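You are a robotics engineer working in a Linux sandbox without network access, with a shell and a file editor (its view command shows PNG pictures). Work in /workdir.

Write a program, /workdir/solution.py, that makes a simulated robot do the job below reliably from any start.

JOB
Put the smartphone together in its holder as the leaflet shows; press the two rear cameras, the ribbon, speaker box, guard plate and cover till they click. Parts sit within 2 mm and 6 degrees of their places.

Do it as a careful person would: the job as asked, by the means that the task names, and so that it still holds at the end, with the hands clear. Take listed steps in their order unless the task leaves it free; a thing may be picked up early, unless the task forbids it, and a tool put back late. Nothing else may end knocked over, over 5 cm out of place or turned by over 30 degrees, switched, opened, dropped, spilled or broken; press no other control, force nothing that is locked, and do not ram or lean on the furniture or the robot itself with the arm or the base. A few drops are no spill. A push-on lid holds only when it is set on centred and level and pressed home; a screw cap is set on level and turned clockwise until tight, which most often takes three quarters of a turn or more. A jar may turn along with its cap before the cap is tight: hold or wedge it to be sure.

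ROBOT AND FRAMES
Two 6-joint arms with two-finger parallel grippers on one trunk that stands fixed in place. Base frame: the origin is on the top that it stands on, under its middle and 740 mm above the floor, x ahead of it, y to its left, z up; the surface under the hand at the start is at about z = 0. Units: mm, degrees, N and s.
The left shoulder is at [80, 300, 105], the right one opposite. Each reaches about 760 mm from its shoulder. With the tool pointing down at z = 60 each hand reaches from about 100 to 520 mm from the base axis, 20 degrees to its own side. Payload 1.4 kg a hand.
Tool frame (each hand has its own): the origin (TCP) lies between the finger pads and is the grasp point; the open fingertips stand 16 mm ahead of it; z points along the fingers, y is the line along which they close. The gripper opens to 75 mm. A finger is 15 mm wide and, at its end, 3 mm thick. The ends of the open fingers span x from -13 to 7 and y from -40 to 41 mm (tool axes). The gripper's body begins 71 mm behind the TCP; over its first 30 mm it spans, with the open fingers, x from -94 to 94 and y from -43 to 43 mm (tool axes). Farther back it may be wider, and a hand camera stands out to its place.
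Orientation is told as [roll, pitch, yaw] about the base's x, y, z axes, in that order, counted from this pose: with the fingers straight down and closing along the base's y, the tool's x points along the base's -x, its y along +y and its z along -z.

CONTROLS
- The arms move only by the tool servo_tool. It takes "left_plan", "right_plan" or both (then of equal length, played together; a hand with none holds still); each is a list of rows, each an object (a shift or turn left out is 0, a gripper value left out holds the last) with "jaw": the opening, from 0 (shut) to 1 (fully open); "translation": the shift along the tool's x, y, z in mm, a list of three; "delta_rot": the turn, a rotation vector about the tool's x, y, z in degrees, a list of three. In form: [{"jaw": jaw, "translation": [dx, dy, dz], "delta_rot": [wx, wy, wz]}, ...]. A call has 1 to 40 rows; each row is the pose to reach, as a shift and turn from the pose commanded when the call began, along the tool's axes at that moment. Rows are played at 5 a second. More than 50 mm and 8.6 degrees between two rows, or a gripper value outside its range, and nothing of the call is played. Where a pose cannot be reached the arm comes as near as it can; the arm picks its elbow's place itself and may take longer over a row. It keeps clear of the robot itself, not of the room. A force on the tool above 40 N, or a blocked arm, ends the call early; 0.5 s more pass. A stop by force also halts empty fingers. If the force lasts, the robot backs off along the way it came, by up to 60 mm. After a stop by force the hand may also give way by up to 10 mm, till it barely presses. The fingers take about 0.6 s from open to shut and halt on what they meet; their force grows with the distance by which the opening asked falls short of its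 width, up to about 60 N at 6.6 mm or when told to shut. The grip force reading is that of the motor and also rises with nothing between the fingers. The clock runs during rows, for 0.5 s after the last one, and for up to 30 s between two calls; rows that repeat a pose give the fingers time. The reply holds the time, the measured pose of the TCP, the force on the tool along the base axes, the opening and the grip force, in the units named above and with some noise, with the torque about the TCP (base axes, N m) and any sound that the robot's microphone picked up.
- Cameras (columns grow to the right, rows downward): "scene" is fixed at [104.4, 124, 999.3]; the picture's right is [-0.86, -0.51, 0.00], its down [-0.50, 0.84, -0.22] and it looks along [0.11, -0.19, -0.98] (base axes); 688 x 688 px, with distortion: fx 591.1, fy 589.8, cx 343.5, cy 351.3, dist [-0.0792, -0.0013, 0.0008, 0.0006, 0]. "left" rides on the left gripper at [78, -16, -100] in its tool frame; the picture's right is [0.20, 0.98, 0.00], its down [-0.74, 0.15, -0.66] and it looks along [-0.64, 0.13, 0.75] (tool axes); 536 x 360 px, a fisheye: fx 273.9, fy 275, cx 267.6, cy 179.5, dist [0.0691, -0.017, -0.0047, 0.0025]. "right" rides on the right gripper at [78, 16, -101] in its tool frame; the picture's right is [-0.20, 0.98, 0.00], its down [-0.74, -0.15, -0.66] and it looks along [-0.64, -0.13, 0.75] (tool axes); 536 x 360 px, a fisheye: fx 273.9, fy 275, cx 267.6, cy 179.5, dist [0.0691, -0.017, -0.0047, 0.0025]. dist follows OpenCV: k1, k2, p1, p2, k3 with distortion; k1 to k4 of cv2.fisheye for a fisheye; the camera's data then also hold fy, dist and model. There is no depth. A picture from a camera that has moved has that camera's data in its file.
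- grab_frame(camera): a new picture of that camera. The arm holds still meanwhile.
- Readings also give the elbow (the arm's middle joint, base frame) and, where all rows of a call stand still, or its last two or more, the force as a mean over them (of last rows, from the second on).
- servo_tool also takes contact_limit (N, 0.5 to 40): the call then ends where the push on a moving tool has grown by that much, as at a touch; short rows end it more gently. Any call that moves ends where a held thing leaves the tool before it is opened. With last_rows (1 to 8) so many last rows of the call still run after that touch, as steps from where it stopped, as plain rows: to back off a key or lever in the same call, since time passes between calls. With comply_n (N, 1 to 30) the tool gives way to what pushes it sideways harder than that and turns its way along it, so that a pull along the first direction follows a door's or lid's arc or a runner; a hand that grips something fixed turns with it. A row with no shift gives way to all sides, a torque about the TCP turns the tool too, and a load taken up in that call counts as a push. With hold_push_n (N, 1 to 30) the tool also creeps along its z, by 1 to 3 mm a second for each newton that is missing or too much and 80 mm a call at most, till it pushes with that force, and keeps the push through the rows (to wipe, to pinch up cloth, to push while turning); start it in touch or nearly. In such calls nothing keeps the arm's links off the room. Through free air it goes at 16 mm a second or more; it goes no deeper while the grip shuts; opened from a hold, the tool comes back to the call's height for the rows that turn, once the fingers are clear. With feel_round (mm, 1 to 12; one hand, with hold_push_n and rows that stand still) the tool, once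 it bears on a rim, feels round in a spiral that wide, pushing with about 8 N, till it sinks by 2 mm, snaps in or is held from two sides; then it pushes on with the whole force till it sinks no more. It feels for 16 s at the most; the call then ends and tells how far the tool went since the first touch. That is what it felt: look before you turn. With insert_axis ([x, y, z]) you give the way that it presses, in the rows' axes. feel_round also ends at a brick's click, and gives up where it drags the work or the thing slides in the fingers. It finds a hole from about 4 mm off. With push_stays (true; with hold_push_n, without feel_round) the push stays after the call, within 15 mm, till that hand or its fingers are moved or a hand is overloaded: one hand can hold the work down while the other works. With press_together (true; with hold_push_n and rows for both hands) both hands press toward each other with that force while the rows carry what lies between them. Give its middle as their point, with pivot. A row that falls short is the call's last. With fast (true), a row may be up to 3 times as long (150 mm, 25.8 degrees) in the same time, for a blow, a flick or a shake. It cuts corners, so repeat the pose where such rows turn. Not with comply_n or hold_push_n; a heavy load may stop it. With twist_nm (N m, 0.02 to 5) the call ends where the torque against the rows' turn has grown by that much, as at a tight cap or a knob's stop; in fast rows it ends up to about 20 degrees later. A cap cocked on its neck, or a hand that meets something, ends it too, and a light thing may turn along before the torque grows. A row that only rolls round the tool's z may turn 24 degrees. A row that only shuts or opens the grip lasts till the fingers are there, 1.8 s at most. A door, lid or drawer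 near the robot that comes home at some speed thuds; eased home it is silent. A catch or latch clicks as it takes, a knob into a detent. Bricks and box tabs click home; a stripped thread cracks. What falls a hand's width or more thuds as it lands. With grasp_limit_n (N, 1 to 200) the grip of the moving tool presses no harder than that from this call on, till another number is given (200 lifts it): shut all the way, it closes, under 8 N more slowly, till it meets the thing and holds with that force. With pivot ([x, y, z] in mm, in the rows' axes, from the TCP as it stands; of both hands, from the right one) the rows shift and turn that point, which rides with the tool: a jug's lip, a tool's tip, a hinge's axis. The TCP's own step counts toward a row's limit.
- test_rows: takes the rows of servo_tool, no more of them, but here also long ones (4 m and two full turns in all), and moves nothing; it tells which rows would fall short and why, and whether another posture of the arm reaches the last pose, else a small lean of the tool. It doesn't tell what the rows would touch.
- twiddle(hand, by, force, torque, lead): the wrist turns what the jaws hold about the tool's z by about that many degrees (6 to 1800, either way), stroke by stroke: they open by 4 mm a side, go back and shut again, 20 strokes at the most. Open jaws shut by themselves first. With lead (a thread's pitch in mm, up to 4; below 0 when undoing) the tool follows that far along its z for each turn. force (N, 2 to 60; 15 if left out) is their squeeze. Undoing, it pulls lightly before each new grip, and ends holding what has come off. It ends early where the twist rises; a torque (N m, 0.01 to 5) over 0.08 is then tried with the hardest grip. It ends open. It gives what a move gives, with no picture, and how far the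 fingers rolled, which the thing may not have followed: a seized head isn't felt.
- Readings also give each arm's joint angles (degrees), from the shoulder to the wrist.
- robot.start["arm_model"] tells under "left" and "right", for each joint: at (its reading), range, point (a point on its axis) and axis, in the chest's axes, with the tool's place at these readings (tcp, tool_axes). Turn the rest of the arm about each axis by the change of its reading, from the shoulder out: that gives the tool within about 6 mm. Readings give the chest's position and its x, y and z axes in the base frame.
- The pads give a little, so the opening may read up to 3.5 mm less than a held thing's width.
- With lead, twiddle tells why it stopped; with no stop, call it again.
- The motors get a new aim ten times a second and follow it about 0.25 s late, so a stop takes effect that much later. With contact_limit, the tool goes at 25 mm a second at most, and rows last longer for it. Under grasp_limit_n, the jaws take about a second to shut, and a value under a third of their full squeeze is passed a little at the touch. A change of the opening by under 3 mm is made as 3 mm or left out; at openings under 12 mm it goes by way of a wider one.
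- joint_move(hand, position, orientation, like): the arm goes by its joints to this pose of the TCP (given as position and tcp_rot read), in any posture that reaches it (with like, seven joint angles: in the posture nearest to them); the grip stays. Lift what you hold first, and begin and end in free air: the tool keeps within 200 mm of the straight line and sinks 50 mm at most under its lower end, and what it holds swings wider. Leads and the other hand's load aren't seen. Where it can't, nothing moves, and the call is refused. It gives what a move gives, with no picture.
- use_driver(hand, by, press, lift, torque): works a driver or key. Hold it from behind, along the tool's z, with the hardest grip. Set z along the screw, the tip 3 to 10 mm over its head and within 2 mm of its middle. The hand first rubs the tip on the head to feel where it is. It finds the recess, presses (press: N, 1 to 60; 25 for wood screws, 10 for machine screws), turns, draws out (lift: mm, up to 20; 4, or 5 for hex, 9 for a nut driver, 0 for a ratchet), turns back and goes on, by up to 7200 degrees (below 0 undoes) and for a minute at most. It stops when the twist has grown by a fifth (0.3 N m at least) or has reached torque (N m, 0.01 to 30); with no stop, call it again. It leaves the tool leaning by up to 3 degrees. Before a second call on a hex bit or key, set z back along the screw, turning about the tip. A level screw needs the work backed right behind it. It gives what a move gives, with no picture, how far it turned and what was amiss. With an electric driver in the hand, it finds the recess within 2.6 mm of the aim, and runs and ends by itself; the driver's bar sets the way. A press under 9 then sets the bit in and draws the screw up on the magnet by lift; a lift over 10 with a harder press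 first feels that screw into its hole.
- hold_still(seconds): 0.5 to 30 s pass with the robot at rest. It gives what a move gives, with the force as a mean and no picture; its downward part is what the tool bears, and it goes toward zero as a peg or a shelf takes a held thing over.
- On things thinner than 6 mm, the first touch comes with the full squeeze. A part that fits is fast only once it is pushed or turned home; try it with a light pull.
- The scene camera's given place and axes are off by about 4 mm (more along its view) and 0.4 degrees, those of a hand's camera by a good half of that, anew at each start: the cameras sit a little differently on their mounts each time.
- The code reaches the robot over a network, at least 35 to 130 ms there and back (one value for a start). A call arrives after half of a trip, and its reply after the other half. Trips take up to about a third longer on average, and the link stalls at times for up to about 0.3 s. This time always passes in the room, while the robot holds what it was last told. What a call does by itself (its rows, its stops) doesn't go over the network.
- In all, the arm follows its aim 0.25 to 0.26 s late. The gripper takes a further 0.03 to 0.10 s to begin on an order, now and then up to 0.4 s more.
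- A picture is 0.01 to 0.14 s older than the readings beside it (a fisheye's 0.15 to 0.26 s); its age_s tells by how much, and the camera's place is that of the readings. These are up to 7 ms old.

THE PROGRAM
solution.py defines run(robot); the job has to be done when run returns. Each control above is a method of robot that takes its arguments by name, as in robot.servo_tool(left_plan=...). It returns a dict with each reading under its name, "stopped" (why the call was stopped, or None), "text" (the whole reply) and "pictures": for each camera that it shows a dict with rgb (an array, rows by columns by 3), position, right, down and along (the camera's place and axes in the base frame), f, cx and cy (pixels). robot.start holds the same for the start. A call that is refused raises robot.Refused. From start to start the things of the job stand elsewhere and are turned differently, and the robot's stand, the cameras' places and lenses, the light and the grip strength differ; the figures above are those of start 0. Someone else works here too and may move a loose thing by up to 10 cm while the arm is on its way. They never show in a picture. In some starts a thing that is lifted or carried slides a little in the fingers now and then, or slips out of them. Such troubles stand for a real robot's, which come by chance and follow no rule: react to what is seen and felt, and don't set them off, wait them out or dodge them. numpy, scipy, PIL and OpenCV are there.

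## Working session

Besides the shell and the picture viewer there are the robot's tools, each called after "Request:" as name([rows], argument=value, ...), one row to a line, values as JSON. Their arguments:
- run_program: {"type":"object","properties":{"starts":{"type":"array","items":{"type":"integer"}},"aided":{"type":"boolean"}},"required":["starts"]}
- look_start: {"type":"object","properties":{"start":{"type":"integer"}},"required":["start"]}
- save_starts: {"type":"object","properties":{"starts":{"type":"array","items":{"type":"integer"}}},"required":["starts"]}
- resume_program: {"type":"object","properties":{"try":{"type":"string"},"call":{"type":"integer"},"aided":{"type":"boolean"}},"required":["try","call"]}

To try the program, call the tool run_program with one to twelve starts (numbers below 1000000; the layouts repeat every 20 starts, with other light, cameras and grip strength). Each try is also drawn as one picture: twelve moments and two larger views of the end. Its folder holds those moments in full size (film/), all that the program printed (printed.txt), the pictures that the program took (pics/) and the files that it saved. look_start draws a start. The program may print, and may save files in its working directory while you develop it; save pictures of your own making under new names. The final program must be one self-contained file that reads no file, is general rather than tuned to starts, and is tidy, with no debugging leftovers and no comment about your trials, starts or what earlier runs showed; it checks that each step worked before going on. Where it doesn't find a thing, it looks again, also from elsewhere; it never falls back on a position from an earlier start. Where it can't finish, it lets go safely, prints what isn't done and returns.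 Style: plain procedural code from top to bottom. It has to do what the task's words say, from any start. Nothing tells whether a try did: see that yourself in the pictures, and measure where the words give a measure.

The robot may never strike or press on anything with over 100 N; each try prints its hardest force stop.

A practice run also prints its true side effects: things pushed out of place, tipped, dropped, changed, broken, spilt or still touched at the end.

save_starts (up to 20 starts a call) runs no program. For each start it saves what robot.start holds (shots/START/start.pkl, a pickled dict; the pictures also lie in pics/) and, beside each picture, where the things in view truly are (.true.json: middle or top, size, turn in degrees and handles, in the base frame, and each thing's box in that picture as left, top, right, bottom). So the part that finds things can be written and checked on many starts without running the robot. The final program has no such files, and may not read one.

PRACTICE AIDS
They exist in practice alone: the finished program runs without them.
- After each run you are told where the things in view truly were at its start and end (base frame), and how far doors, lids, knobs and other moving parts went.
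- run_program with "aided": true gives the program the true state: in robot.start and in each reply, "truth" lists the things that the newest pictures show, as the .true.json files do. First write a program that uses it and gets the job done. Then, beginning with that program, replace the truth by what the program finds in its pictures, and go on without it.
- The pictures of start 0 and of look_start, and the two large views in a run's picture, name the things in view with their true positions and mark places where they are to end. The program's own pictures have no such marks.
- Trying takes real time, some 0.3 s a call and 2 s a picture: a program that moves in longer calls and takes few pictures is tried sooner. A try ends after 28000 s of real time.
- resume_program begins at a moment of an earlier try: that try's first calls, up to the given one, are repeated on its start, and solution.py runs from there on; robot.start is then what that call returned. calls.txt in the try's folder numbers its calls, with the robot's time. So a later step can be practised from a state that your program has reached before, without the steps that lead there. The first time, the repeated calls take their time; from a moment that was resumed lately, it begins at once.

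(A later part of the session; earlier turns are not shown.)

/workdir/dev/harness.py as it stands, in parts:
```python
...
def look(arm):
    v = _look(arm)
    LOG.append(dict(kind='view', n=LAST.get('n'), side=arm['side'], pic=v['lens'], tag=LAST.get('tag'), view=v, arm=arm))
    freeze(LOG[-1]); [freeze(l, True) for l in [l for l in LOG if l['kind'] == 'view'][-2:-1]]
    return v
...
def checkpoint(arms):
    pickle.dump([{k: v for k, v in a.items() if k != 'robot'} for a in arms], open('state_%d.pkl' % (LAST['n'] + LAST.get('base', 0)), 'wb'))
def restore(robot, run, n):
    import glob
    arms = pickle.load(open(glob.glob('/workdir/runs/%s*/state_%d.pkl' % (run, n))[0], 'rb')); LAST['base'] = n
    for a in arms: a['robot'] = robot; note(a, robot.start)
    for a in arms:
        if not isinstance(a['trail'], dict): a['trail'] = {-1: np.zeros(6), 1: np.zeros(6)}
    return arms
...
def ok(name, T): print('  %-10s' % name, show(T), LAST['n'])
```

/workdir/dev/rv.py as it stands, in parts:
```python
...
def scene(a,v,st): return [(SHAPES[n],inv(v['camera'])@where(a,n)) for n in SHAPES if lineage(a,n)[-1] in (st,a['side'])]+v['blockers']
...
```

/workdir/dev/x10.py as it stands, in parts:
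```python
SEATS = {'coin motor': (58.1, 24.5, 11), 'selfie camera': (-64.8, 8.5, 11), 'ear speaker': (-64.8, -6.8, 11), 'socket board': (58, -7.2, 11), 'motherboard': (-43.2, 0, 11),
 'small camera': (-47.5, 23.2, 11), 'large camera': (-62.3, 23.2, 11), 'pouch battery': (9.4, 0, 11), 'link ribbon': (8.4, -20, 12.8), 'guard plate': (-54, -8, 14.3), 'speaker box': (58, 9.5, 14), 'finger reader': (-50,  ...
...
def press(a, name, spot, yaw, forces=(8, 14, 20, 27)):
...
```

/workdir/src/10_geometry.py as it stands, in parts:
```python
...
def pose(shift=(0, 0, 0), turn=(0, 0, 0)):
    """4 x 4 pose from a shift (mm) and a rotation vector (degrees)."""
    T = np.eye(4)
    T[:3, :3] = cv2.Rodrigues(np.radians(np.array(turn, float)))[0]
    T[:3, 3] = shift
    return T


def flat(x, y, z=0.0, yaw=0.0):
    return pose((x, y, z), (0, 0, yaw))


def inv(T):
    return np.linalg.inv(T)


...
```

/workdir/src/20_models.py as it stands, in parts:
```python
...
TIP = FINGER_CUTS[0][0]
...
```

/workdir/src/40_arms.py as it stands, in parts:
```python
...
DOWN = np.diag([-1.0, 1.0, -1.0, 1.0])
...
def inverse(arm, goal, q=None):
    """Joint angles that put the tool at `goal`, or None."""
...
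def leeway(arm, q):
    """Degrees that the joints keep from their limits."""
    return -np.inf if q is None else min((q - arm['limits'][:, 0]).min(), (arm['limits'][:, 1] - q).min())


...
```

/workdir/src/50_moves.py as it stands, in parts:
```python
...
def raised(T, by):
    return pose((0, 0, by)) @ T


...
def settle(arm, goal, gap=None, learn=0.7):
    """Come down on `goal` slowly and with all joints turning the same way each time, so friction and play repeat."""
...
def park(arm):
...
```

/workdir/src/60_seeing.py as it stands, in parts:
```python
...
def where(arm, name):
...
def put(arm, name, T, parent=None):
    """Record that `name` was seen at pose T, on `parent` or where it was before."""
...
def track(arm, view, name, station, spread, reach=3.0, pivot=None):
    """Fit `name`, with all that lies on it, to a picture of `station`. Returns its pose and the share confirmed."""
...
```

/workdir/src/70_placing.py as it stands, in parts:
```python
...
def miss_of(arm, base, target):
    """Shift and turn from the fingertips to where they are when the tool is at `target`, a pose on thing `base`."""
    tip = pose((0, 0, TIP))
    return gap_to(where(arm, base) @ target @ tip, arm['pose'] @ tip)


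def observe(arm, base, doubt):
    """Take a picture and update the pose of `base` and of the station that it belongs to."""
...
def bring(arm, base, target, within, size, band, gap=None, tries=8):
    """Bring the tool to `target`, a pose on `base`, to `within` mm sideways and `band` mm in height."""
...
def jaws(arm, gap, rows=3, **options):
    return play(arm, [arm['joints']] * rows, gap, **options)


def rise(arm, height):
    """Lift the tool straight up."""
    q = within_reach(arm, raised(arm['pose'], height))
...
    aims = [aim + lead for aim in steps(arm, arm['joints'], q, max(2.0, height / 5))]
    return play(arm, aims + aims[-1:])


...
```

```bash
cd /workdir; cat src/60_seeing.py src/70_placing.py; cat dev/x10.py; cat mk.sh
```

```text
# ---------------------------------------------------------------- keeping track of things
# things[name] is (what it lies on or the side of the hand that holds it, its pose there). What stands on the table
# has no entry; each arm keeps its own pose for it in arm['sees'], since the two arms' readings err differently.


def where(arm, name):
    if name == arm['side']:
        return arm['pose']
    if name not in arm['things']:
        return arm['sees'][name]
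    parent, T = arm['things'][name]
    return where(arm, parent) @ T


def lineage(arm, name):
    return [name] + (lineage(arm, arm['things'][name][0]) if name in arm['things'] else [])


def put(arm, name, T, parent=None):
    """Record that `name` was seen at pose T, on `parent` or where it was before."""
    if parent is None and name not in arm['things']:
        arm['sees'][name] = T
    else:
        parent = parent or arm['things'][name][0]
        arm['things'][name] = (parent, inv(where(arm, parent)) @ T)


def hand_bodies(arm):
    T = inv(arm['mount'])
    return [(FINGERS[side], T @ pose((0, side * arm['gap'] / 2, 0))) for side in (-1, 1)] + [(PALM, T)]


def view_of(picture, camera, blockers=()):
    return {'lens': picture, 'image': picture['rgb'].astype(np.float32), 'camera': camera, 'blockers': list(blockers)}


def look(arm):
    picture = arm['robot'].grab_frame(camera=arm['side'])['pictures'][arm['side']]
    return view_of(picture, arm['pose'] @ arm['mount'], hand_bodies(arm))


def find_fingers(arm, views):
    """Set the camera's place on the hand from where the open fingers stand in its pictures."""
    results = []
    for view in views:
        bodies, share = fit(view, hand_bodies(arm), [0, 1, 2], np.array([3, 3, 3, 0.25, 0.25, 0.25]), 20, inv(arm['mount']))
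        if share > 0.6:
            results.append(gap_to(arm['mount'] @ bodies[2][1], np.eye(4)))
    if results:
        error = np.median(results, axis=0)
        arm['mount'] = inv(pose(error[:3], error[3:])) @ arm['mount']
    return len(results)


def track(arm, view, name, station, spread, reach=3.0, pivot=None):
    """Fit `name`, with all that lies on it, to a picture of `station`. Returns its pose and the share confirmed."""
    names = [n for n in SHAPES if lineage(arm, n)[-1] in (station, arm['side'])]
    to_camera = inv(view['camera'])
    bodies = [(SHAPES[n], to_camera @ where(arm, n)) for n in names] + view['blockers']
    movers = [k for k, n in enumerate(names) if name in lineage(arm, n)]
    pivot = to_camera @ (where(arm, name) if pivot is None else pivot)
    bodies, share = fit(view, bodies, movers, np.array(spread, float), reach, pivot)
    return view['camera'] @ bodies[names.index(name)][1], share


def sight(arm, view, station, doubt):
    """Update the pose of a station from a picture; `doubt` (mm) is how far it may have seemed to move."""
    pivot = pose(apply(arm['pose'], (0, 0, TIP)))
    for wider in (doubt, 12, 25):
        if wider >= doubt:
            T, share = track(arm, view, station, station, [wider] * 3 + [wider / 3] * 3, min(2.5 * wider + 1, 45), pivot)
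            if share > 0.5:
                put(arm, station, T)
                break
    return share


def first_things():
    things = {name: (where, flat(*place)) for name, (where, place, _) in ON_REST.items()}
    return {**things, 'frame': ('holder', np.eye(4))}


def group(arm, station):
    """The bodies of a station, posed about its origin."""
    unit = {**arm, 'sees': {station: np.eye(4)}}
    return [(SHAPES[n], where(unit, n)) for n in SHAPES if lineage(arm, n)[-1] == station]


# ---------------------------------------------------------------- fine positioning


def miss_of(arm, base, target):
    """Shift and turn from the fingertips to where they are when the tool is at `target`, a pose on thing `base`."""
    tip = pose((0, 0, TIP))
    return gap_to(where(arm, base) @ target @ tip, arm['pose'] @ tip)


def observe(arm, base, doubt):
    """Take a picture and update the pose of `base` and of the station that it belongs to."""
    view, station = look(arm), lineage(arm, base)[-1]
    view['share'] = sight(arm, view, station, doubt)
    if station == 'holder':
        put(arm, 'frame', track(arm, view, 'frame', station, (0.15, 0.15, 0.01, 0.01, 0.01, 0.15))[0])
    return view


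def stray(miss, size):
    """How far a shift and turn (x, y, degrees) take the corners of a rectangle with half sides `size`."""
    return (abs(miss[..., :2]) + np.radians(abs(miss[..., 2:])) * np.array(size)[::-1]).max(-1)


def trim(arm, base, target, within, size, tries=8):
    """Step the wrist's joints, while friction holds the others, until the tips are over `target`."""
    rest, axes = arm['joints'].copy(), flat(0, 0, 0, yaw_of(where(arm, base)))[:3, :3].T
    lead = np.sign(run_up(arm, rest)) * friction(arm, rest)
    J = axes @ forward(arm, rest)[1][[0, 1, 5], 3:]
    scatter = np.random.default_rng(0).normal(size=(200, 3)) * 0.11
    for attempt in range(tries + 1):
        miss = axes @ miss_of(arm, base, target)[[0, 1, 5]]
        if stray(miss, size) < within:
            return True
        if attempt == tries or np.linalg.norm(miss[:2]) > 3:
            return False
        options, weights = [], np.r_[1, 1, np.radians(max(size) + 3)]
        for joints in ([0], [1], [2], [0, 1], [0, 2], [1, 2], [0, 1, 2]):
            turn = np.linalg.lstsq(J[:, joints] * weights[:, None], miss * weights, rcond=None)[0]
            left = stray(miss - (turn + scatter[:, joints]) @ J[:, joints].T, size)
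            options.append((np.mean(left < within) - 0.1 * left.mean() - abs(turn).max() / 20, np.array(joints) + 3, turn))
        _, joints, turn = max(options, key=lambda option: option[0])
        rest[joints] += turn * (1 if attempt == 0 else 0.7)
        push = lead * np.isin(range(6), joints)
        play(arm, [rest - 2.1 * push] * 2 + [rest + push] * 3)
        observe(arm, base, 2)


def bring(arm, base, target, within, size, band, gap=None, tries=8):
    """Bring the tool to `target`, a pose on `base`, to `within` mm sideways and `band` mm in height."""
    for attempt in range(tries):
        settle(arm, where(arm, base) @ target, gap, 0.35)
        observe(arm, base, 3)
        miss = miss_of(arm, base, target)
        if abs(miss[2]) < band * (1 + attempt / 8) and np.linalg.norm(miss[:2]) < 2 and trim(arm, base, target, within, size):
            return True
    return False


def headroom(arm, station, tool, gaps, margin=0.5):
    """Height of the fingers over the things of a station, with the tool at a pose there and any of these openings."""
    points = [(x, side * (gap / 2 + y), TIP - up)
              for up in (0, 1, 2, 4, 7) for gap in gaps for side in (-1, 1)
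              for x in np.linspace(-3.8 - 1.16 * up - margin, 6.5 + margin, 14 + 2 * up)
              for y in np.linspace(-margin, 2.7 + 0.2 * up + margin, 6)]
    eye = pose((0, 0, -1e5))
    X = apply(eye @ tool, points)
    distance = np.linalg.norm(X, axis=1)
    depth = cast(X / distance[:, None], [(body, eye @ T) for body, T in group(arm, station)])[1]
    return (np.minimum(depth, 1e5) - distance).min()


def jaws(arm, gap, rows=3, **options):
    return play(arm, [arm['joints']] * rows, gap, **options)


def rise(arm, height):
    """Lift the tool straight up."""
    q = within_reach(arm, raised(arm['pose'], height))
    lead = np.sign(q - arm['joints']) * friction(arm, q) * np.minimum(1, abs(q - arm['joints']) / 0.3)
    aims = [aim + lead for aim in steps(arm, arm['joints'], q, max(2.0, height / 5))]
    return play(arm, aims + aims[-1:])


def lean(arm, force):
    """Joint offsets with which the fingertips push straight down with `force`."""
    torque = -np.degrees(forward(arm, arm['joints'])[1][2]) / 1000 * force
    return torque / STIFFNESS + np.sign(torque) * friction(arm, arm['joints']) * (0, 1, 1, 0, 0, 0)
SEATS = {'coin motor': (58.1, 24.5, 11), 'selfie camera': (-64.8, 8.5, 11), 'ear speaker': (-64.8, -6.8, 11), 'socket board': (58, -7.2, 11), 'motherboard': (-43.2, 0, 11),
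 'small camera': (-47.5, 23.2, 11), 'large camera': (-62.3, 23.2, 11), 'pouch battery': (9.4, 0, 11), 'link ribbon': (8.4, -20, 12.8), 'guard plate': (-54, -8, 14.3), 'speaker box': (58, 9.5, 14), 'finger reader': (-50, 0, 15.1)}
def move_part(a, name, yaw, width, tipz, centre=(0, 0), hover=0.9, force=15, over=1.2):
    LAST['tag'] = name
    st = lineage(a, name)[-1]; seat = flat(*SEATS[name])
    grip = flat(*centre, tipz + TIP, yaw) @ DOWN @ pose((-2, 0, 0))
    print(name, a['side'])
    settle(a, where(a, name) @ raised(grip, 40), min(75, width + 16)); observe(a, st, 12)
    settle(a, where(a, name) @ raised(grip, 12)); v = observe(a, st, 5)
    T, sh = track(a, v, name, st, (1, 1, 0.01, 0.01, 0.01, 3)); put(a, name, T); ok('rest %.2f' % sh, a['things'][name][1])
    r = bring(a, name, grip, 0.8, (15, 15), 0.5); print('  brought', r, miss_of(a, name, grip), LAST['n'])
    jaws(a, width - 2.5, 8, grasp_limit_n=force); v = observe(a, st, 2); print('  gap', a['gap'], LAST['rep'][a['side'] + '_finger_force'])
    T, sh = track(a, v, name, st, (1, 1, 0.01, 0.01, 0.01, 3)); put(a, name, T, a['side']); ok('held %.2f' % sh, grip @ a['things'][name][1])
    rise(a, 14); v = observe(a, st, 5)
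    T, sh = track(a, v, name, st, (0.5, 0.3, 0.1, 1, 1, 1)); put(a, name, T); ok('lift %.2f' % sh, grip @ a['things'][name][1])
    tool = seat @ inv(a['things'][name][1])
    settle(a, where(a, 'frame') @ raised(tool, 40)); observe(a, 'frame', 12)
    settle(a, where(a, 'frame') @ raised(tool, 12)); v = observe(a, 'frame', 5)
    T, sh = track(a, v, name, 'holder', (0.5, 0.3, 0.1, 1, 1, 1)); put(a, name, T); ok('over %.2f' % sh, grip @ a['things'][name][1])
    tool = seat @ inv(a['things'][name][1])
    up = max(-headroom(a, 'holder', tool, [width, width + 4]) + 0.5, over) + hover; print('  up', up)
    r = bring(a, 'frame', raised(tool, up), 0.3, abs(SHAPES[name]['points']).max(0)[:2], 0.6); print('  brought', r, miss_of(a, 'frame', raised(tool, up)), LAST['n'])
    ok('before', inv(where(a, 'frame') @ seat) @ where(a, name))
    jaws(a, width + 4, 4); a['things'][name] = ('frame', seat); v = observe(a, 'frame', 2)
    T, sh = track(a, v, name, 'holder', (1, 1, 0.5, 4, 4, 4)); ok('after %.2f' % sh, inv(where(a, 'frame') @ seat) @ T)
    rise(a, 8); jaws(a, max(width + 20, 40)); v = observe(a, 'frame', 4); print('  risen', miss_of(a, 'frame', raised(tool, up)))
    T, sh = track(a, v, name, 'holder', (1, 1, 0.5, 4, 4, 4)); put(a, name, T); ok('final %.2f' % sh, inv(where(a, 'frame') @ seat) @ T)

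def press(a, name, spot, yaw, forces=(8, 14, 20, 27)):
    target = flat(*spot[:2], spot[2] + TIP + 1.5, yaw) @ DOWN @ pose((-1.35, 0, 0)); st = 'holder'
    settle(a, where(a, name) @ raised(target, 6), 0); observe(a, 'frame', 5)
    settle(a, where(a, name) @ raised(target, -2), 0, 0); observe(a, 'frame', 3)
    print('  touch', miss_of(a, name, target)); q = a['joints']; last = a['aim']
    for f in forces:
        end = q + lean(a, f); text = play(a, [last + (end - last) * t for t in (.25, .5, .75, 1, 1, 1, 1)]); last = end; observe(a, 'frame', 2)
        print('  press', f, 'F', a['force'], miss_of(a, name, target), LAST['n'])
        if 'snap' in text or 'click' in text: break
    play(a, [last + (q - last) * t for t in (.25, .5, .75, 1, 1)]); rise(a, 10); jaws(a, 40); v = observe(a, 'frame', 4)
    T, sh = track(a, v, name, 'holder', (1, 1, 1, 3, 3, 3)); put(a, name, T); ok('pressed %.2f' % sh, inv(where(a, 'frame') @ flat(*SEATS[name])) @ T)
#!/bin/sh
cd /workdir
if [ -n "$1" ]; then (cat src/[0-9]*.py dev/harness.py; for f in "$@"; do cat dev/$f.py; done) > solution.py; else cat src/[0-9]*.py > solution.py; fi
python -m py_compile solution.py
```

```bash
cd /workdir; cat dev/harness.py dev/rv.py dev/ba.py dev/lib.py dev/sub.py; cat dev/e14.py dev/e13.py
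```

```text
# ================================================================ dev harness
import pickle, time
np.set_printoptions(suppress=True, linewidth=200, precision=2)
LOG = []; T0 = time.time(); LAST = {}
class Spy:
    def __init__(s, r): s.r = r; s.start = r.start; s.Refused = r.Refused; s.n = 0
    def __getattr__(s, k):
        f = getattr(s.r, k)
        def g(**kw):
            rep = f(**kw); s.n += 1; LAST['n'] = s.n
            if rep.get('truth'): LAST['truth'] = {**LAST.get('truth', {}), **{t['name']: t for t in rep['truth']}}
            if k != 'grab_frame':
                LAST['rep'] = rep
                LOG.append(dict(kind='call', n=s.n, name=k, kw=kw, rep={a: b for a, b in rep.items() if a not in ('pictures', 'truth')}))
                extra = [l for l in rep['text'].split('\n') if not l.startswith(('time_s', 'left_', 'right_', 'chest', 'left joints', 'right joints'))]
                if extra: print('   [%d]' % s.n, ' | '.join(extra)[:200])
            return rep
        return g
_look = look
def look(arm):
    v = _look(arm)
    LOG.append(dict(kind='view', n=LAST.get('n'), side=arm['side'], pic=v['lens'], tag=LAST.get('tag'), view=v, arm=arm))
    freeze(LOG[-1]); [freeze(l, True) for l in [l for l in LOG if l['kind'] == 'view'][-2:-1]]
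    return v
def freeze(l, late=False):
    a = l['arm']
    if not late:
        l.update(pose=a['pose'].copy(), mount=a['mount'].copy(), gap=a['gap'], aim=a['aim'].copy(), joints=a['joints'].copy(), before=(dict(a['things']), dict(a['sees'])), truth=LAST.get('truth'))
    else:
        l.update(after=(dict(a['things']), dict(a['sees']))); del l['view'], l['arm']
def dump():
    [freeze(l, True) for l in LOG if l['kind'] == 'view' and 'arm' in l]
    pickle.dump(LOG, open('log.pkl', 'wb')); print('real s', round(time.time() - T0), 'cpu', round(time.process_time()), 'calls', LAST.get('n'), 'sim', LAST['rep']['time_s'])
def coarse(robot, arms):
    v = view_of(robot.start['pictures']['scene'], camera_pose(robot.start['pictures']['scene']))
    for st in ('holder', 'small rest', 'large rest', 'rear cover'):
        r = search(v, group(arms[0], st), flat(300, -100), (250, 550))
        T = [T for s, T in r if st == 'rear cover' or -150 < yaw_of(T) < -30][0]
        for a in arms: a['sees'][st] = T
def setup(robot):
    things = first_things()
    arms = [make_arm(robot, s, things) for s in ('left', 'right')]
    for a in arms: find_fingers(a, [view_of(robot.start['pictures'][a['side']], None)])
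    coarse(robot, arms)
    return arms
def run(robot):
    try: experiment(Spy(robot))
    finally: dump()
def checkpoint(arms):
    pickle.dump([{k: v for k, v in a.items() if k != 'robot'} for a in arms], open('state_%d.pkl' % (LAST['n'] + LAST.get('base', 0)), 'wb'))
def restore(robot, run, n):
    import glob
    arms = pickle.load(open(glob.glob('/workdir/runs/%s*/state_%d.pkl' % (run, n))[0], 'rb')); LAST['base'] = n
    for a in arms: a['robot'] = robot; note(a, robot.start)
    for a in arms:
        if not isinstance(a['trail'], dict): a['trail'] = {-1: np.zeros(6), 1: np.zeros(6)}
    return arms
def show(T): return np.r_[T[:3, 3], turn_of(T)].round(2)
def ok(name, T): print('  %-10s' % name, show(T), LAST['n'])
"""view helper: python dev/rv.py RUN part n1,n2,... [half] -> zooms on the part (after state), plain and overlaid"""
import sys; sys.path.insert(0,'/workdir/dev')
from lib import *
def views(run): return {l['n']:l for l in pickle.load(open(glob.glob(f'/workdir/runs/{run}*/log.pkl')[0],'rb')) if l['kind']=='view'}
def state(l,when='after'):
    things,sees=l[when]; return dict(side=l['side'],things=dict(things),sees=dict(sees),pose=l['pose'],mount=l['mount'],gap=l['gap'])
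def vw(l,a): return view_of(l['pic'],a['pose']@a['mount'],hand_bodies(a))
def scene(a,v,st): return [(SHAPES[n],inv(v['camera'])@where(a,n)) for n in SHAPES if lineage(a,n)[-1] in (st,a['side'])]+v['blockers']
def nearest(a): return min((s for s in a['sees'] if s!='rear cover'),key=lambda s:np.linalg.norm(a['sees'][s][:2,3]-a['pose'][:2,3]))
def zooms(V,name,ns,half=14,size=260,over=True,gain=1.5):
    ims=[]
    for n in ns:
        l=V[min(V,key=lambda k:abs(k-n))]; a=state(l); v=vw(l,a); st=lineage(a,name)[-1] if name!='tip' else None
        if st in (None,a['side']): st=nearest(a)
        P=apply(inv(v['camera']),where(a,name)[:3,3] if name!='tip' else apply(a['pose'],(0,0,TIP)))
        ims.append(gam(sample(v['image'],zoom_pixels(v,P,half,size)),gain).copy()); cv2.putText(ims[-1],str(l['n']),(3,14),0,0.5,(255,255,0),1)
        if over: ims.append(overlay(v,scene(a,v,st),P,half,size,gain=gain))
    return ims
if __name__=='__main__':
    V=views(sys.argv[1]); ims=[]
    for arg in sys.argv[2:]:
        name,ns,half=(arg.split(':')+['14'])[:3]; name=([n for n in SHAPES if name in n]+['tip'])[0]
        ims+=zooms(V,name,[int(n) for n in ns.split(',')],float(half))
    save(tile(ims,6 if len(ims)>4 else 4))
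"""Bundle adjustment of the float literals of the model source.
views: dict(view, C, keys, extra=[(model, pose in camera)]); poses: key -> [name, T (relative to parent), spread(6), parent or None]"""
import sys; sys.path.insert(0,'/workdir/dev')
from lib import *
import lib, ast
from scipy import sparse
def literals(src):
    out=[]
    for n in ast.walk(ast.parse(src)):
        if isinstance(n,ast.Constant) and isinstance(n.value,float): out.append((n.lineno-1,n.col_offset,n.end_col_offset,n.value))
    return sorted(out)
def subst(src,lits,vals,fmt=repr):
    lines=src.split('\n')
    for (l,a,b,_),v in reversed(list(zip(lits,vals))): lines[l]=lines[l][:a]+fmt(float(v))+lines[l][b:]
    return '\n'.join(lines)
GEO=open('/workdir/src/10_geometry.py').read()
def build(src,light=False):
    ns={}; exec(GEO,ns)
    if light:
        ns['solid']=lambda c,col,side=None,rims=(): dict(rims=rims if len(rims)!=1 else (rims[0],np.array(c)[:len(rims[0])])); ns['model']=lambda s,sp: dict(solids=s)
    exec(src,ns); return ns
def pts(ns,name,edge):
    S=ns['SHAPES'][name]['solids']; out=[]
    for k,lv,j,t in edge:
        r=S[int(k)]['rims'][int(lv)]; j=int(j); out.append(r[j]+(r[(j+1)%len(r)]-r[j])*t)
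    return np.array(out)
def world(poses,k):
    name,T,_,par=poses[k]; return T if par is None else world(poses,par)@T
def adjust(views,poses,src,iters=3,sigma=0.5,free=lambda line:True):
    lits=literals(src); v0=np.array([l[3] for l in lits]); v=v0.copy(); n=len(v); keys=list(poses); lines=src.split('\n')
    sg=np.array([sigma if free(lines[l[0]]) else 1e-4 for l in lits]); tot=np.zeros(6*len(keys))
    for it in range(iters):
        ns=build(subst(src,lits,v)); M=ns['SHAPES']; base=build(subst(src,lits,v),True)
        used={p[0] for p in poses.values()}
        P0={m:pts(base,m,M[m]['edge']) for m in used}; D={m:np.zeros((n,)+P0[m].shape) for m in used}
        for a in range(n):
            if sg[a]<1e-3: continue
            w=v.copy(); w[a]+=0.01; q=build(subst(src,lits,w),True)
            for m in used:
                if any((r1!=r0).any() for s0,s1 in zip(base['SHAPES'][m]['solids'],q['SHAPES'][m]['solids']) for r0,r1 in zip(s0['rims'],s1['rims'])): D[m][a]=(pts(q,m,M[m]['edge'])-P0[m])/0.01
        rows=[];rhs=[];W=[]; N=n+6*len(views)+6*len(keys); shares=[]
        for i,vw in enumerate(views):
            b=[(M[poses[k][0]],inv(vw['C'])@world(poses,k)) for k in vw['keys']]
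            e=edge_scores(vw['view'],b+vw.get('extra',[]),range(len(b)),3.5)
            if e is None: continue
            sh,sc=nearest_peaks(e,np.zeros(len(e['X'])),2.5 if it==0 else 1.5); shares.append(np.mean((sc>.6)&(abs(sh)<.5)))
            G=pixel_shifts(vw['view'],e,np.eye(4)); A=np.zeros((len(sh),N)); A[:,n+6*i:n+6*i+6]=-G
            for bi,k in enumerate(vw['keys']):
                m=e['source'][:,0]==bi
                if not m.any(): continue
                A[m,:n]=np.einsum('pc,apc->pa',G[m,:3]@b[bi][1][:3,:3],D[poses[k][0]][:,e['source'][m,1]])
                while k is not None:
                    c=n+6*len(views)+6*keys.index(k)
                    A[m,c:c+6]=pixel_shifts(vw['view'],{x:e[x][m] for x in ('X','at','across')},inv(vw['C'])@world(poses,k)); k=poses[k][3]
            rows.append(sparse.csr_matrix(A)); rhs.append(sh); W.append(sc**3)
        A=sparse.vstack(rows); r=np.concatenate(rhs); W=np.concatenate(W); x=np.zeros(N)
        pr=np.r_[sg,np.tile([10,10,10,5,5,5],len(views)),np.concatenate([np.maximum(poses[k][2],1e-4) for k in keys])]**-2.
        for _ in range(6):
            w=W/(1+((r-A@x)/0.35)**2)/0.5**2
            H=(A.T@sparse.diags(w)@A).toarray()+np.diag(pr); x=np.linalg.solve(H,A.T@(w*r)-pr*np.r_[v-v0,np.zeros(6*len(views)),tot])
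        print('iter',it,'share',np.mean(shares).round(2),'mad',np.median(abs(r-A@x)[W>.2]).round(3),len(r))
        v=v+x[:n]; tot=tot+x[n+6*len(views):]
        for i,vw in enumerate(views): d=x[n+6*i:n+6*i+6]; vw['C']=vw['C']@pose(d[:3],d[3:])
        for i,k in enumerate(keys):
            d=x[n+6*len(views)+6*i:][:6]; poses[k][1]=poses[k][1]@pose(d[:3],d[3:])
    return subst(src,lits,v,lambda x:f'{x:.2f}')
import glob,pickle,sys,time
for _f in sorted(glob.glob('/workdir/src/[0-9]*.py')): exec(compile(open(_f).read(),_f,'exec'))
np.set_printoptions(suppress=True,linewidth=200,precision=2)
def save(o,f='/tmp/v.png'): cv2.imwrite(f,np.clip(o,0,255).astype(np.uint8)[...,::-1])
def render(view,bodies):
    h,w=view['image'].shape[:2]; uv=np.stack(np.meshgrid(np.arange(w),np.arange(h)),-1).astype(float)
    return cast(rays_of(view['lens'],uv),bodies)[0]
def zoom_pixels(view,P,half,n=300,up=None):
    """pixels of a virtual pinhole zoom on camera-frame point P"""
    z=np.array(P,float); z=z/np.linalg.norm(z); up=np.array([0,1,0.]) if up is None else up; x=np.cross(z,up); x/=np.linalg.norm(x); y=np.cross(z,x)
    hw,hh=(half,half) if np.isscalar(half) else half
    u,v=np.meshgrid(np.linspace(-hw,hw,int(n*hw/hh)),np.linspace(-hh,hh,n))
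    return project(view['lens'],np.array(P)+u[...,None]*x+v[...,None]*y)
def gam(o,gain=1.2): return np.clip(255*(np.maximum(o[...,:3],0)*gain/255.)**0.75,0,255).astype(np.uint8)
def pair(view,bodies,P,half,n=300,up=None):
    uv=zoom_pixels(view,P,half,n,up); return gam(sample(view['image'],uv)),gam(cast(rays_of(view['lens'],uv),bodies)[0])
def overlay(view,bodies,P,half,n=300,up=None,gain=1.2):
    uv=zoom_pixels(view,P,half,n,up); a=gam(sample(view['image'],uv),gain); c=cast(rays_of(view['lens'],uv),bodies)[0]
    e=(abs(np.diff(c,axis=0,append=c[-1:])).sum(2)+abs(np.diff(c,axis=1,append=c[:,-1:])).sum(2))>12
    a[e]=(a[e]*0.4+np.array([0,255,0])*0.6); return a
def tile(ims,cols):
    h=max(i.shape[0] for i in ims); w=max(i.shape[1] for i in ims); W=np.zeros((h*((len(ims)+cols-1)//cols),w*cols,3),np.uint8)
    for k,i in enumerate(ims): W[h*(k//cols):h*(k//cols)+i.shape[0],w*(k%cols):w*(k%cols)+i.shape[1]]=i
    return W
def ortho(v,O,xr,yr,z,res):
    x,y=np.meshgrid(np.arange(*xr,res),np.arange(yr[1],yr[0],-res)); X=apply(inv(v['C'])@O,np.stack([x,y,x*0+z],-1)); uv=project(v['view']['lens'],X).astype(np.float32)
    o=sample(v['view']['image'],uv); m=cv2.remap(v['view']['free'].astype(np.float32),uv[...,0],uv[...,1],cv2.INTER_LINEAR); r=np.linalg.norm(X,axis=-1); h=apply(inv(O),v['C'][:3,3])[2]-z
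    return o,m*(h/r*130/r)**6
def stack(vs,O,xr,yr,z,res,gain=1.5,step=10):
    a=[ortho(v,O,xr,yr,z,res) for v in vs]; o=sum(i*w[...,None] for i,w in a)/(sum(w for i,w in a)[...,None]+1e-12); o=gam(o,gain).copy()
    for x in range(int(np.ceil(xr[0]/step))*step,xr[1],step):
        cv2.putText(o,str(x),(int((x-xr[0])/res)-8,12),0,0.4,(255,255,0),1)
        for y in range(int(np.ceil(yr[0]/step))*step,yr[1],step): c=(int((x-xr[0])/res),int((yr[1]-y)/res)); cv2.circle(o,c,1,(0,255,0),-1); cv2.putText(o,str(y),(0,c[1]),0,0.4,(255,255,0),1)
    return o
def load_pic(f):
    import json
    p=json.load(open(f[:-4]+'.json')); p['rgb']=cv2.imread(f)[...,::-1].copy(); return p
def sub(f,a,b,n=1):
    f='/workdir/'+f; s=open(f).read(); assert a in s,(f,a); open(f,'w').write(s.replace(a,b) if n==0 else s.replace(a,b,n))
def cut(f,a,b,new):
    f='/workdir/'+f; s=open(f).read(); i=s.index(a); j=len(s) if b is None else s.index(b,i+1); open(f,'w').write(s[:i]+new+s[j:])
def experiment(robot):
    L, R = arms = restore(robot, '015', 448)
    press(R, 'link ribbon', (42.6, 0, 2.2), 180); press(R, 'link ribbon', (-42.6, 0, 2.2), 180); park(R); checkpoint(arms)
    move_part(L, 'guard plate', 90, 31.9, -0.8, over=3.0); checkpoint(arms); press(L, 'guard plate', (0, -5, 1), 90); park(L)
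    move_part(R, 'speaker box', 90, 23.5, -0.3, over=3.0); checkpoint(arms); press(R, 'speaker box', (0, 0, 1.8), 90); park(R)
    move_part(L, 'finger reader', 90, 12.6, 1.0, over=3.0); park(L); checkpoint(arms)
def experiment(robot):
    L, R = arms = restore(robot, '012', 181)
    move_part(L, 'small camera', 90, 10, 2.5, over=3.2); press(L, 'small camera', (0, 0, 6.5), 90)
    move_part(L, 'large camera', 90, 13.1, 3.5, over=3.2); press(L, 'large camera', (0, 0, 7.2), 90); park(L); checkpoint(arms)
    move_part(R, 'pouch battery', 180, 55.8, 1.0, over=2.6); checkpoint(arms)
    move_part(R, 'link ribbon', 180, 10.1, 0.0, over=3.2, force=8); checkpoint(arms)
```

View /workdir/start0/pics/000_scene.png

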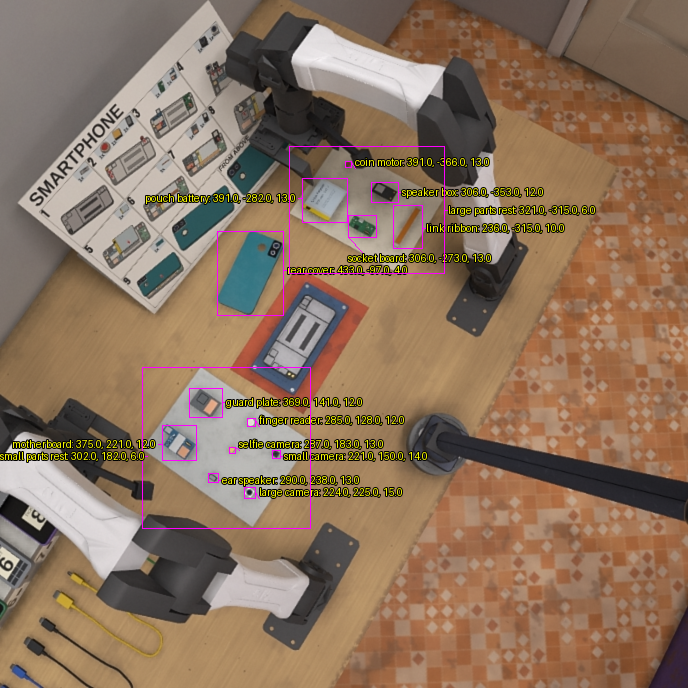

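```bash
cd /workdir; cat > dev/e15.py <<'E'
def experiment(robot):
    L, R = arms = restore(robot, '015', 448)
    press(R, 'link ribbon', (0, 0, 1.8), 180); park(R); checkpoint(arms)
E
./mk.sh x10 e15; python - <<'E'
import json,glob
for f in sorted(glob.glob('/workdir/shots/0/pics/*scene.true.json')):
    for t in json.load(open(f)): print(t)
E
```

```text
time_s
things
```

Request:
resume_program(try="015_start0", call=448)

```text
start 0: the program ran to its end; ended at 564 s after 13 calls; force stops 0; side effects: none; picture: runs/017_start0/film.png
truly, at the start (base frame, mm): ear speaker middle [290.0, 238.0, 13.0], turned -92.0 degrees; selfie camera middle [287.0, 183.0, 13.0], turned -92.0 degrees; coin motor middle [391.0, -366.0, 13.0], turned -90.0 degrees; motherboard middle [375.0, 221.0, 12.0], turned -92.0 degrees; socket board middle [306.0, -273.0, 13.0], turned -90.0 degrees; pouch battery middle [391.0, -282.0, 13.0], turned -90.0 degrees; finger reader middle [285.0, 128.0, 12.0], turned -92.0 degrees; large camera middle [224.0, 225.0, 15.0], turned -92.0 degrees; small camera middle [221.0, 150.0, 14.0], turned -92.0 degrees; link ribbon middle [236.0, -315.0, 10.0], turned -90.0 degrees; speaker box middle [306.0, -353.0, 12.0], turned -90.0 degrees; guard plate middle [369.0, 141.0, 12.0], turned -92.0 degrees; rear cover middle [433.0, -97.0, 4.0], turned 99.0 degrees; large parts rest middle [321.0, -315.0, 6.0], turned -90.0 degrees; green slim plug middle [395.0, 406.0, 4.0], turned -90.0 degrees; small parts rest middle [302.0, 182.0, 6.0], turned -92.0 degrees
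truly, at the end (base frame, mm): ear speaker middle [285.0, 25.0, 13.0], turned -90.0 degrees; coin motor middle [317.0, -98.0, 13.0], turned -89.0 degrees; motherboard middle [292.0, 3.0, 13.0], turned -90.0 degrees; socket board middle [285.0, -98.0, 13.0], turned -90.0 degrees; pouch battery middle [293.0, -50.0, 13.0], turned -90.0 degrees; finger reader middle [285.0, 128.0, 12.0], turned -92.0 degrees; large camera middle [316.0, 22.0, 15.0], turned -91.0 degrees; small camera middle [316.0, 7.0, 15.0], turned -89.0 degrees; link ribbon middle [273.0, -49.0, 15.0], turned -88.0 degrees; speaker box middle [307.0, -353.0, 12.0], turned -90.0 degrees; guard plate middle [369.0, 141.0, 12.0], turned -92.0 degrees; rear cover middle [433.0, -97.0, 4.0], turned 99.0 degrees; green dock lead middle [290.0, 425.0, 2.0]; yellow dock lead middle [290.0, 514.0, 2.0]; large parts rest middle [322.0, -315.0, 6.0], turned -90.0 degrees; green slim plug middle [395.0, 406.0, 4.0], turned -90.0 degrees
  touch [ 0.43  1.18 -1.27  0.07  0.11  0.02]
  press 8 F [-0.59 -1.41 10.19] [ 0.37  1.24 -0.91  0.26  0.08  0.02] 6
   [7] heard: snap
  press 14 F [ 0.43  0.59 15.86] [ 0.48  1.29  0.03  0.33 -0.02  0.09] 8
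  pressed 0.93 [-0.34  0.19  0.05  0.86  0.17  1.59] 12
real s 18 cpu 2 calls 13 sim 563.9
```

```bash
cd /workdir; cat > dev/e16.py <<'E'
SEATS['rear cover'] = (0, 0, 11.5)
def experiment(robot):
    L, R = arms = restore(robot, '017', 461)
    move_part(L, 'guard plate', 90, 31.9, -0.8, over=3.0); press(L, 'guard plate', (0, -5, 1), 90); park(L)
    move_part(R, 'speaker box', 90, 23.5, -0.3, over=3.0); press(R, 'speaker box', (0, 0, 1.8), 90); park(R)
    move_part(L, 'finger reader', 90, 12.6, 1.0, over=3.0); park(L); checkpoint(arms)
    a, name = R, 'rear cover'; LAST['tag'] = name
    grip = flat(0, 0, 2.0 + TIP, 180) @ DOWN @ pose((-2, 0, 0))
    ok('cover', where(a, name))
    for yaw in (0, 180): print(yaw, leeway(a, inverse(a, where(a, name) @ flat(0, 0, 17, yaw) @ DOWN)), leeway(a, inverse(a, where(a, 'frame') @ flat(0, 0, 30, yaw) @ DOWN)), leeway(L, inverse(L, where(a, name) @ flat(0, 0, 17, yaw) @ DOWN)))
E
./mk.sh x10 e16; ls runs/017_start0; python - <<'E'
import json,glob
for f in sorted(glob.glob('/workdir/shots/0/pics/*scene.true.json')):
    for t in json.load(open(f))['things']: print(t)
E
```

```text
calls.txt
film
film.png
log.pkl
pics
printed.txt
solution.py
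state_461.pkl
{'name': 'ear speaker', 'centre': [290.0, 238.0, 13.0], 'size': [8.0, 14.0, 3.0], 'yaw': -92.0, 'tilt': 0, 'foot_top_z': [11.0, 14.0], 'box': [208, 473, 218, 482]}
{'name': 'selfie camera', 'centre': [287.0, 183.0, 13.0], 'size': [8.0, 8.0, 3.0], 'yaw': -92.0, 'tilt': 0, 'foot_top_z': [11.0, 14.0], 'box': [229, 447, 235, 453]}
{'name': 'coin motor', 'centre': [391.0, -366.0, 13.0], 'size': [10.0, 10.0, 3.0], 'yaw': -90.0, 'tilt': 0, 'foot_top_z': [11.0, 14.0], 'box': [345, 161, 351, 167]}
{'name': 'motherboard', 'centre': [375.0, 221.0, 12.0], 'size': [32.0, 61.0, 3.0], 'yaw': -92.0, 'tilt': 0, 'foot_top_z': [11.0, 14.0], 'box': [162, 425, 196, 460]}
{'name': 'socket board', 'centre': [306.0, -273.0, 13.0], 'size': [23.0, 47.0, 3.0], 'yaw': -90.0, 'tilt': 0, 'foot_top_z': [11.0, 14.0], 'box': [348, 215, 376, 237]}
{'name': 'pouch battery', 'centre': [391.0, -282.0, 13.0], 'size': [69.0, 56.0, 4.0], 'yaw': -90.0, 'tilt': 0, 'foot_top_z': [11.0, 15.0], 'box': [302, 178, 347, 222]}
{'name': 'finger reader', 'centre': [285.0, 128.0, 12.0], 'size': [13.0, 13.0, 3.0], 'yaw': -92.0, 'tilt': 0, 'foot_top_z': [11.0, 14.0], 'box': [247, 418, 255, 426]}
{'name': 'large camera', 'centre': [224.0, 225.0, 15.0], 'size': [13.0, 13.0, 8.0], 'yaw': -92.0, 'tilt': 0, 'foot_top_z': [11.0, 19.0], 'box': [244, 487, 255, 498]}
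{'name': 'small camera', 'centre': [221.0, 150.0, 14.0], 'size': [10.0, 10.0, 7.0], 'yaw': -92.0, 'tilt': 0, 'foot_top_z': [11.0, 18.0], 'box': [272, 450, 280, 458]}
{'name': 'link ribbon', 'centre': [236.0, -315.0, 10.0], 'size': [90.0, 11.0, 3.0], 'yaw': -90.0, 'tilt': 0, 'foot_top_z': [9.0, 12.0], 'box': [393, 205, 422, 248]}
{'name': 'speaker box', 'centre': [306.0, -353.0, 12.0], 'size': [23.0, 43.0, 2.0], 'yaw': -90.0, 'tilt': 0, 'foot_top_z': [11.0, 13.0], 'box': [371, 182, 398, 202]}
{'name': 'guard plate', 'centre': [369.0, 141.0, 12.0], 'size': [32.0, 45.0, 2.0], 'yaw': -92.0, 'tilt': 0, 'foot_top_z': [11.0, 14.0], 'box': [189, 388, 222, 417]}
{'name': 'rear cover', 'centre': [433.0, -97.0, 4.0], 'size': [147.0, 69.0, 9.0], 'yaw': 99.0, 'tilt': 0, 'foot_top_z': [0.0, 9.0], 'box': [217, 231, 283, 315]}
{'name': 'large parts rest', 'centre': [321.0, -315.0, 6.0], 'size': [170.0, 230.0, 11.0], 'yaw': -90.0, 'tilt': 0, 'foot_top_z': [0.0, 11.0], 'box': [289, 146, 444, 273]}
{'name': 'green slim plug', 'centre': [395.0, 406.0, 4.0], 'size': [12.0, 7.0, 28.0], 'yaw': -90.0, 'tilt': 90, 'foot_top_z': [0.0, 7.0]}
{'name': 'small parts rest', 'centre': [302.0, 182.0, 6.0], 'size': [170.0, 230.0, 11.0], 'yaw': -92.0, 'tilt': 0, 'foot_top_z': [0.0, 11.0], 'box': [142, 367, 310, 528]}
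```

```bash
cd /workdir; cat >> dev/e16.py <<'E'
    cover(R, 180); checkpoint(arms)
def cover(a, yaw, hover=6):
    name = st = 'rear cover'; seat = flat(*SEATS[name]); width = 68.8
    grip = flat(0, 0, 2.0 + TIP, yaw) @ DOWN @ pose((-2, 0, 0))
    settle(a, where(a, name) @ raised(grip, 45), 75); v = observe(a, st, 12); print('share', v['share'])
    settle(a, where(a, name) @ raised(grip, 14)); v = observe(a, st, 5); print('share', v['share'])
    r = bring(a, name, grip, 1.2, (15, 15), 0.7); print('  brought', r, miss_of(a, name, grip), LAST['n'])
    jaws(a, width - 2.5, 8, grasp_limit_n=15); v = observe(a, st, 2); print('  gap', a['gap'], LAST['rep'][a['side'] + '_finger_force'])
    put(a, name, where(a, name), a['side']); ok('held %.2f' % v['share'], grip @ a['things'][name][1])
    rise(a, 20); v = look(a)
    T, sh = track(a, v, name, 'holder', (0.5, 0.3, 0.1, 1, 1, 1)); put(a, name, T); ok('lift %.2f' % sh, grip @ a['things'][name][1])
    tool = seat @ inv(a['things'][name][1])
    settle(a, where(a, 'frame') @ raised(tool, 40)); v = observe(a, 'frame', 12); print('share', v['share'])
    settle(a, where(a, 'frame') @ raised(tool, 14)); v = observe(a, 'frame', 5); print('share', v['share'])
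    T, sh = track(a, v, name, 'holder', (0.5, 0.3, 0.1, 1, 1, 1)); put(a, name, T); ok('over %.2f' % sh, grip @ a['things'][name][1])
    tool = seat @ inv(a['things'][name][1])
    r = bring(a, 'frame', raised(tool, hover), 0.5, (73, 34), 0.6); print('  brought', r, miss_of(a, 'frame', raised(tool, hover)), LAST['n'])
    ok('before', inv(where(a, 'frame') @ seat) @ where(a, name))
E
./mk.sh x10 e16
```

```text
(no output)
```

Request:
resume_program(try="017_start0", call=461)

```text
start 0: the program ran to its end; ended at 778 s after 174 calls; force stops 0; side effects: sp cover is still touched; picture: runs/018_start0/film.png
truly, at the start (base frame, mm): ear speaker middle [290.0, 238.0, 13.0], turned -92.0 degrees; selfie camera middle [287.0, 183.0, 13.0], turned -92.0 degrees; coin motor middle [391.0, -366.0, 13.0], turned -90.0 degrees; motherboard middle [375.0, 221.0, 12.0], turned -92.0 degrees; socket board middle [306.0, -273.0, 13.0], turned -90.0 degrees; pouch battery middle [391.0, -282.0, 13.0], turned -90.0 degrees; finger reader middle [285.0, 128.0, 12.0], turned -92.0 degrees; large camera middle [224.0, 225.0, 15.0], turned -92.0 degrees; small camera middle [221.0, 150.0, 14.0], turned -92.0 degrees; link ribbon middle [236.0, -315.0, 10.0], turned -90.0 degrees; speaker box middle [306.0, -353.0, 12.0], turned -90.0 degrees; guard plate middle [369.0, 141.0, 12.0], turned -92.0 degrees; rear cover middle [433.0, -97.0, 4.0], turned 99.0 degrees; large parts rest middle [321.0, -315.0, 6.0], turned -90.0 degrees; green slim plug middle [395.0, 406.0, 4.0], turned -90.0 degrees; small parts rest middle [302.0, 182.0, 6.0], turned -92.0 degrees
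truly, at the end (base frame, mm): motherboard middle [292.0, 3.0, 13.0], turned -90.0 degrees; socket board middle [285.0, -98.0, 13.0], turned -90.0 degrees; pouch battery middle [293.0, -50.0, 13.0], turned -90.0 degrees; finger reader middle [293.0, 9.0, 17.0], turned -90.0 degrees; large camera middle [316.0, 22.0, 15.0], turned -91.0 degrees; small camera middle [316.0, 7.0, 15.0], turned -89.0 degrees; link ribbon middle [273.0, -49.0, 15.0], turned -88.0 degrees; speaker box middle [302.0, -98.0, 16.0], turned -89.0 degrees; guard plate middle [285.0, 14.0, 16.0], turned -94.0 degrees; rear cover middle [293.0, -40.0, 22.0], turned -90.0 degrees; smartphone frame middle [293.0, -40.0, 12.0], turned -90.0 degrees; green dock lead middle [290.0, 425.0, 2.0]; yellow dock lead middle [290.0, 514.0, 2.0]; green slim plug middle [395.0, 406.0, 4.0], turned -90.0 degrees; green wide plug middle [394.0, 446.0, 4.0], turned -90.0 degrees; yellow round plug middle [397.0, 494.0, 5.0], turned -90.0 degrees
 0.56 [ 0.05  0.92  0.62  0.19 -0.22  0.14] 24
  risen [-0.52  0.83 -6.65 -0.62  0.1  -0.17]
  final 0.63 [ 0.05  0.89  0.7   0.2  -0.36  0.13] 27
  touch [-0.48 -0.06 -0.38  0.57  0.22 -0.01]
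  press 8 F [ 1.29 -1.07 11.96] [-0.31 -0.08 -0.11  0.46  0.2  -0.02] 33
   [34] heard: snap
  press 14 F [ 2.56 -2.76 18.12] [-0.04 -0.06  0.91  0.47  0.11 -0.04] 35
  pressed 0.59 [-0.32  0.44 -0.17 -0.39 -0.68 -3.88] 39
speaker box right
  rest 1.00  [ 38.29 -14.9   11.     0.    -0.    -0.09] 44
  brought True [ 0.01  0.69  0.46  0.27  0.04 -0.06] 50
  gap 22.5 14.8
  held 0.51  [ 0.26  1.67 -0.66  0.    1.42  1.13] 52
  lift 0.65  [ 0.43  1.56 -0.64  1.58 -2.29  1.47] 54
  over 0.65  [ 0.57  1.62 -0.61  1.7  -4.87  0.96] 58
  up 3.9
  brought True [ 0.19 -0.23 -0.39 -0.4   0.    0.1 ] 78
  before     [-0.25 -0.19  4.28  0.01  0.4  -0.09] 78
  after 0.74 [ 0.06  0.72  0.75  0.88 -0.32  1.22] 80
  risen [-0.04 -0.03 -7.74 -0.23 -0.28  0.12]
  final 0.74 [ 0.13  0.64  0.66  0.73 -0.39  1.21] 83
  touch [ 1.08 -0.64 -0.61 -0.57  0.01 -0.09]
  press 8 F [ 0.38  0.01 11.07] [ 1.08 -0.61 -0.29 -0.48 -0.06 -0.15] 89
   [90] heard: snap
  press 14 F [ 0.83  1.08 16.76] [ 1.4  -0.57  0.78 -0.56 -0.1  -0.15] 91
  pressed 0.67 [ 0.12 -0.23  0.65  0.18 -0.28  1.02] 95
finger reader left
  rest 0.69  [ 55.27 -14.87  11.    -0.    -0.     0.  ] 100
  brought True [-0.02 -0.59  0.46 -0.59  0.12 -0.38] 108
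  gap 11.8 14.6
  held 0.38  [ 0.92  1.02 -0.42 -0.1  -0.21 -0.48] 110
  lift 0.27  [ 1.12  0.88 -0.43  0.16 -0.16 -0.48] 112
  over 0.42  [ 0.61  0.92 -0.42  0.53 -0.31 -0.48] 116
  up 3.9
  brought True [-0.18 -0.11 -0.03  0.01 -0.03 -0.08] 120
  before     [-0.11  0.18  3.93 -0.02 -0.01  0.08] 120
  after 0.71 [ 0.74  0.06 -0.16  3.9  -1.94  0.03] 122
  risen [-0.11 -0.37 -6.11 -0.2  -0.22 -0.07]
  final 0.69 [ 0.74  0.48 -0.3  -6.39 -1.87  0.  ] 125
  cover      [ 435.67 -105.02    0.      0.      0.     96.  ] 126
0 22.427710551136528 -12.768857792150186 -inf
180 12.303948329682385 27.42198492017917 -inf
share 0.8242677824267782
share 0.7581967213114754
  brought True [-0.79  0.1   0.13 -0.48  0.02  0.05] 134
  gap 68.2 18.2
  held 0.76  [ 0.33  0.02  0.29 -0.02  0.41  0.08] 136
  lift 0.85  [0.27 0.03 0.27 0.01 0.39 0.05] 138
share 0.9736842105263158
share 0.9888888888888889
  over 0.70  [0.29 0.04 0.27 0.12 0.37 0.04] 142
  brought True [-0.15 -0.34 -0.18 -0.36  0.31  0.  ] 174
  before     [-0.35  0.17  6.17  0.32  0.35  0.01] 174
real s 262 cpu 16 calls 174 sim 778.0
```

```bash
cd /workdir; head -14 runs/018_start0/printed.txt; python dev/rv.py 018 guard:24,27,31,33,35,39:30; cp /tmp/v.png /tmp/v1.png;  python dev/rv.py 018 reader:110,120,122,125:14 cover:136,174:80
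```

```text
guard plate left
  rest 0.95  [38.21 68.41 11.    0.   -0.   -0.06] 4
  brought True [-0.39 -0.12  0.02  0.07 -0.14  0.15] 6
  gap 30.8 15.8
  held 0.92  [ 0.01 -0.31  0.33  0.07 -0.27  0.03] 8
  lift 0.86  [ 0.   -0.32  0.36  0.22  0.43  0.17] 10
  over 0.74  [ 0.02 -0.37  0.4   0.37  0.44  0.25] 14
  up 3.9
  brought True [ 0.11 -0.22  0.77 -0.41  0.13 -0.08] 22
  before     [-0.23 -0.12  3.13  0.12  0.41  0.07] 22
  after 0.56 [ 0.05  0.92  0.62  0.19 -0.22  0.14] 24
  risen [-0.52  0.83 -6.65 -0.62  0.1  -0.17]
  final 0.63 [ 0.05  0.89  0.7   0.2  -0.36  0.13] 27
  touch [-0.48 -0.06 -0.38  0.57  0.22 -0.01]
```

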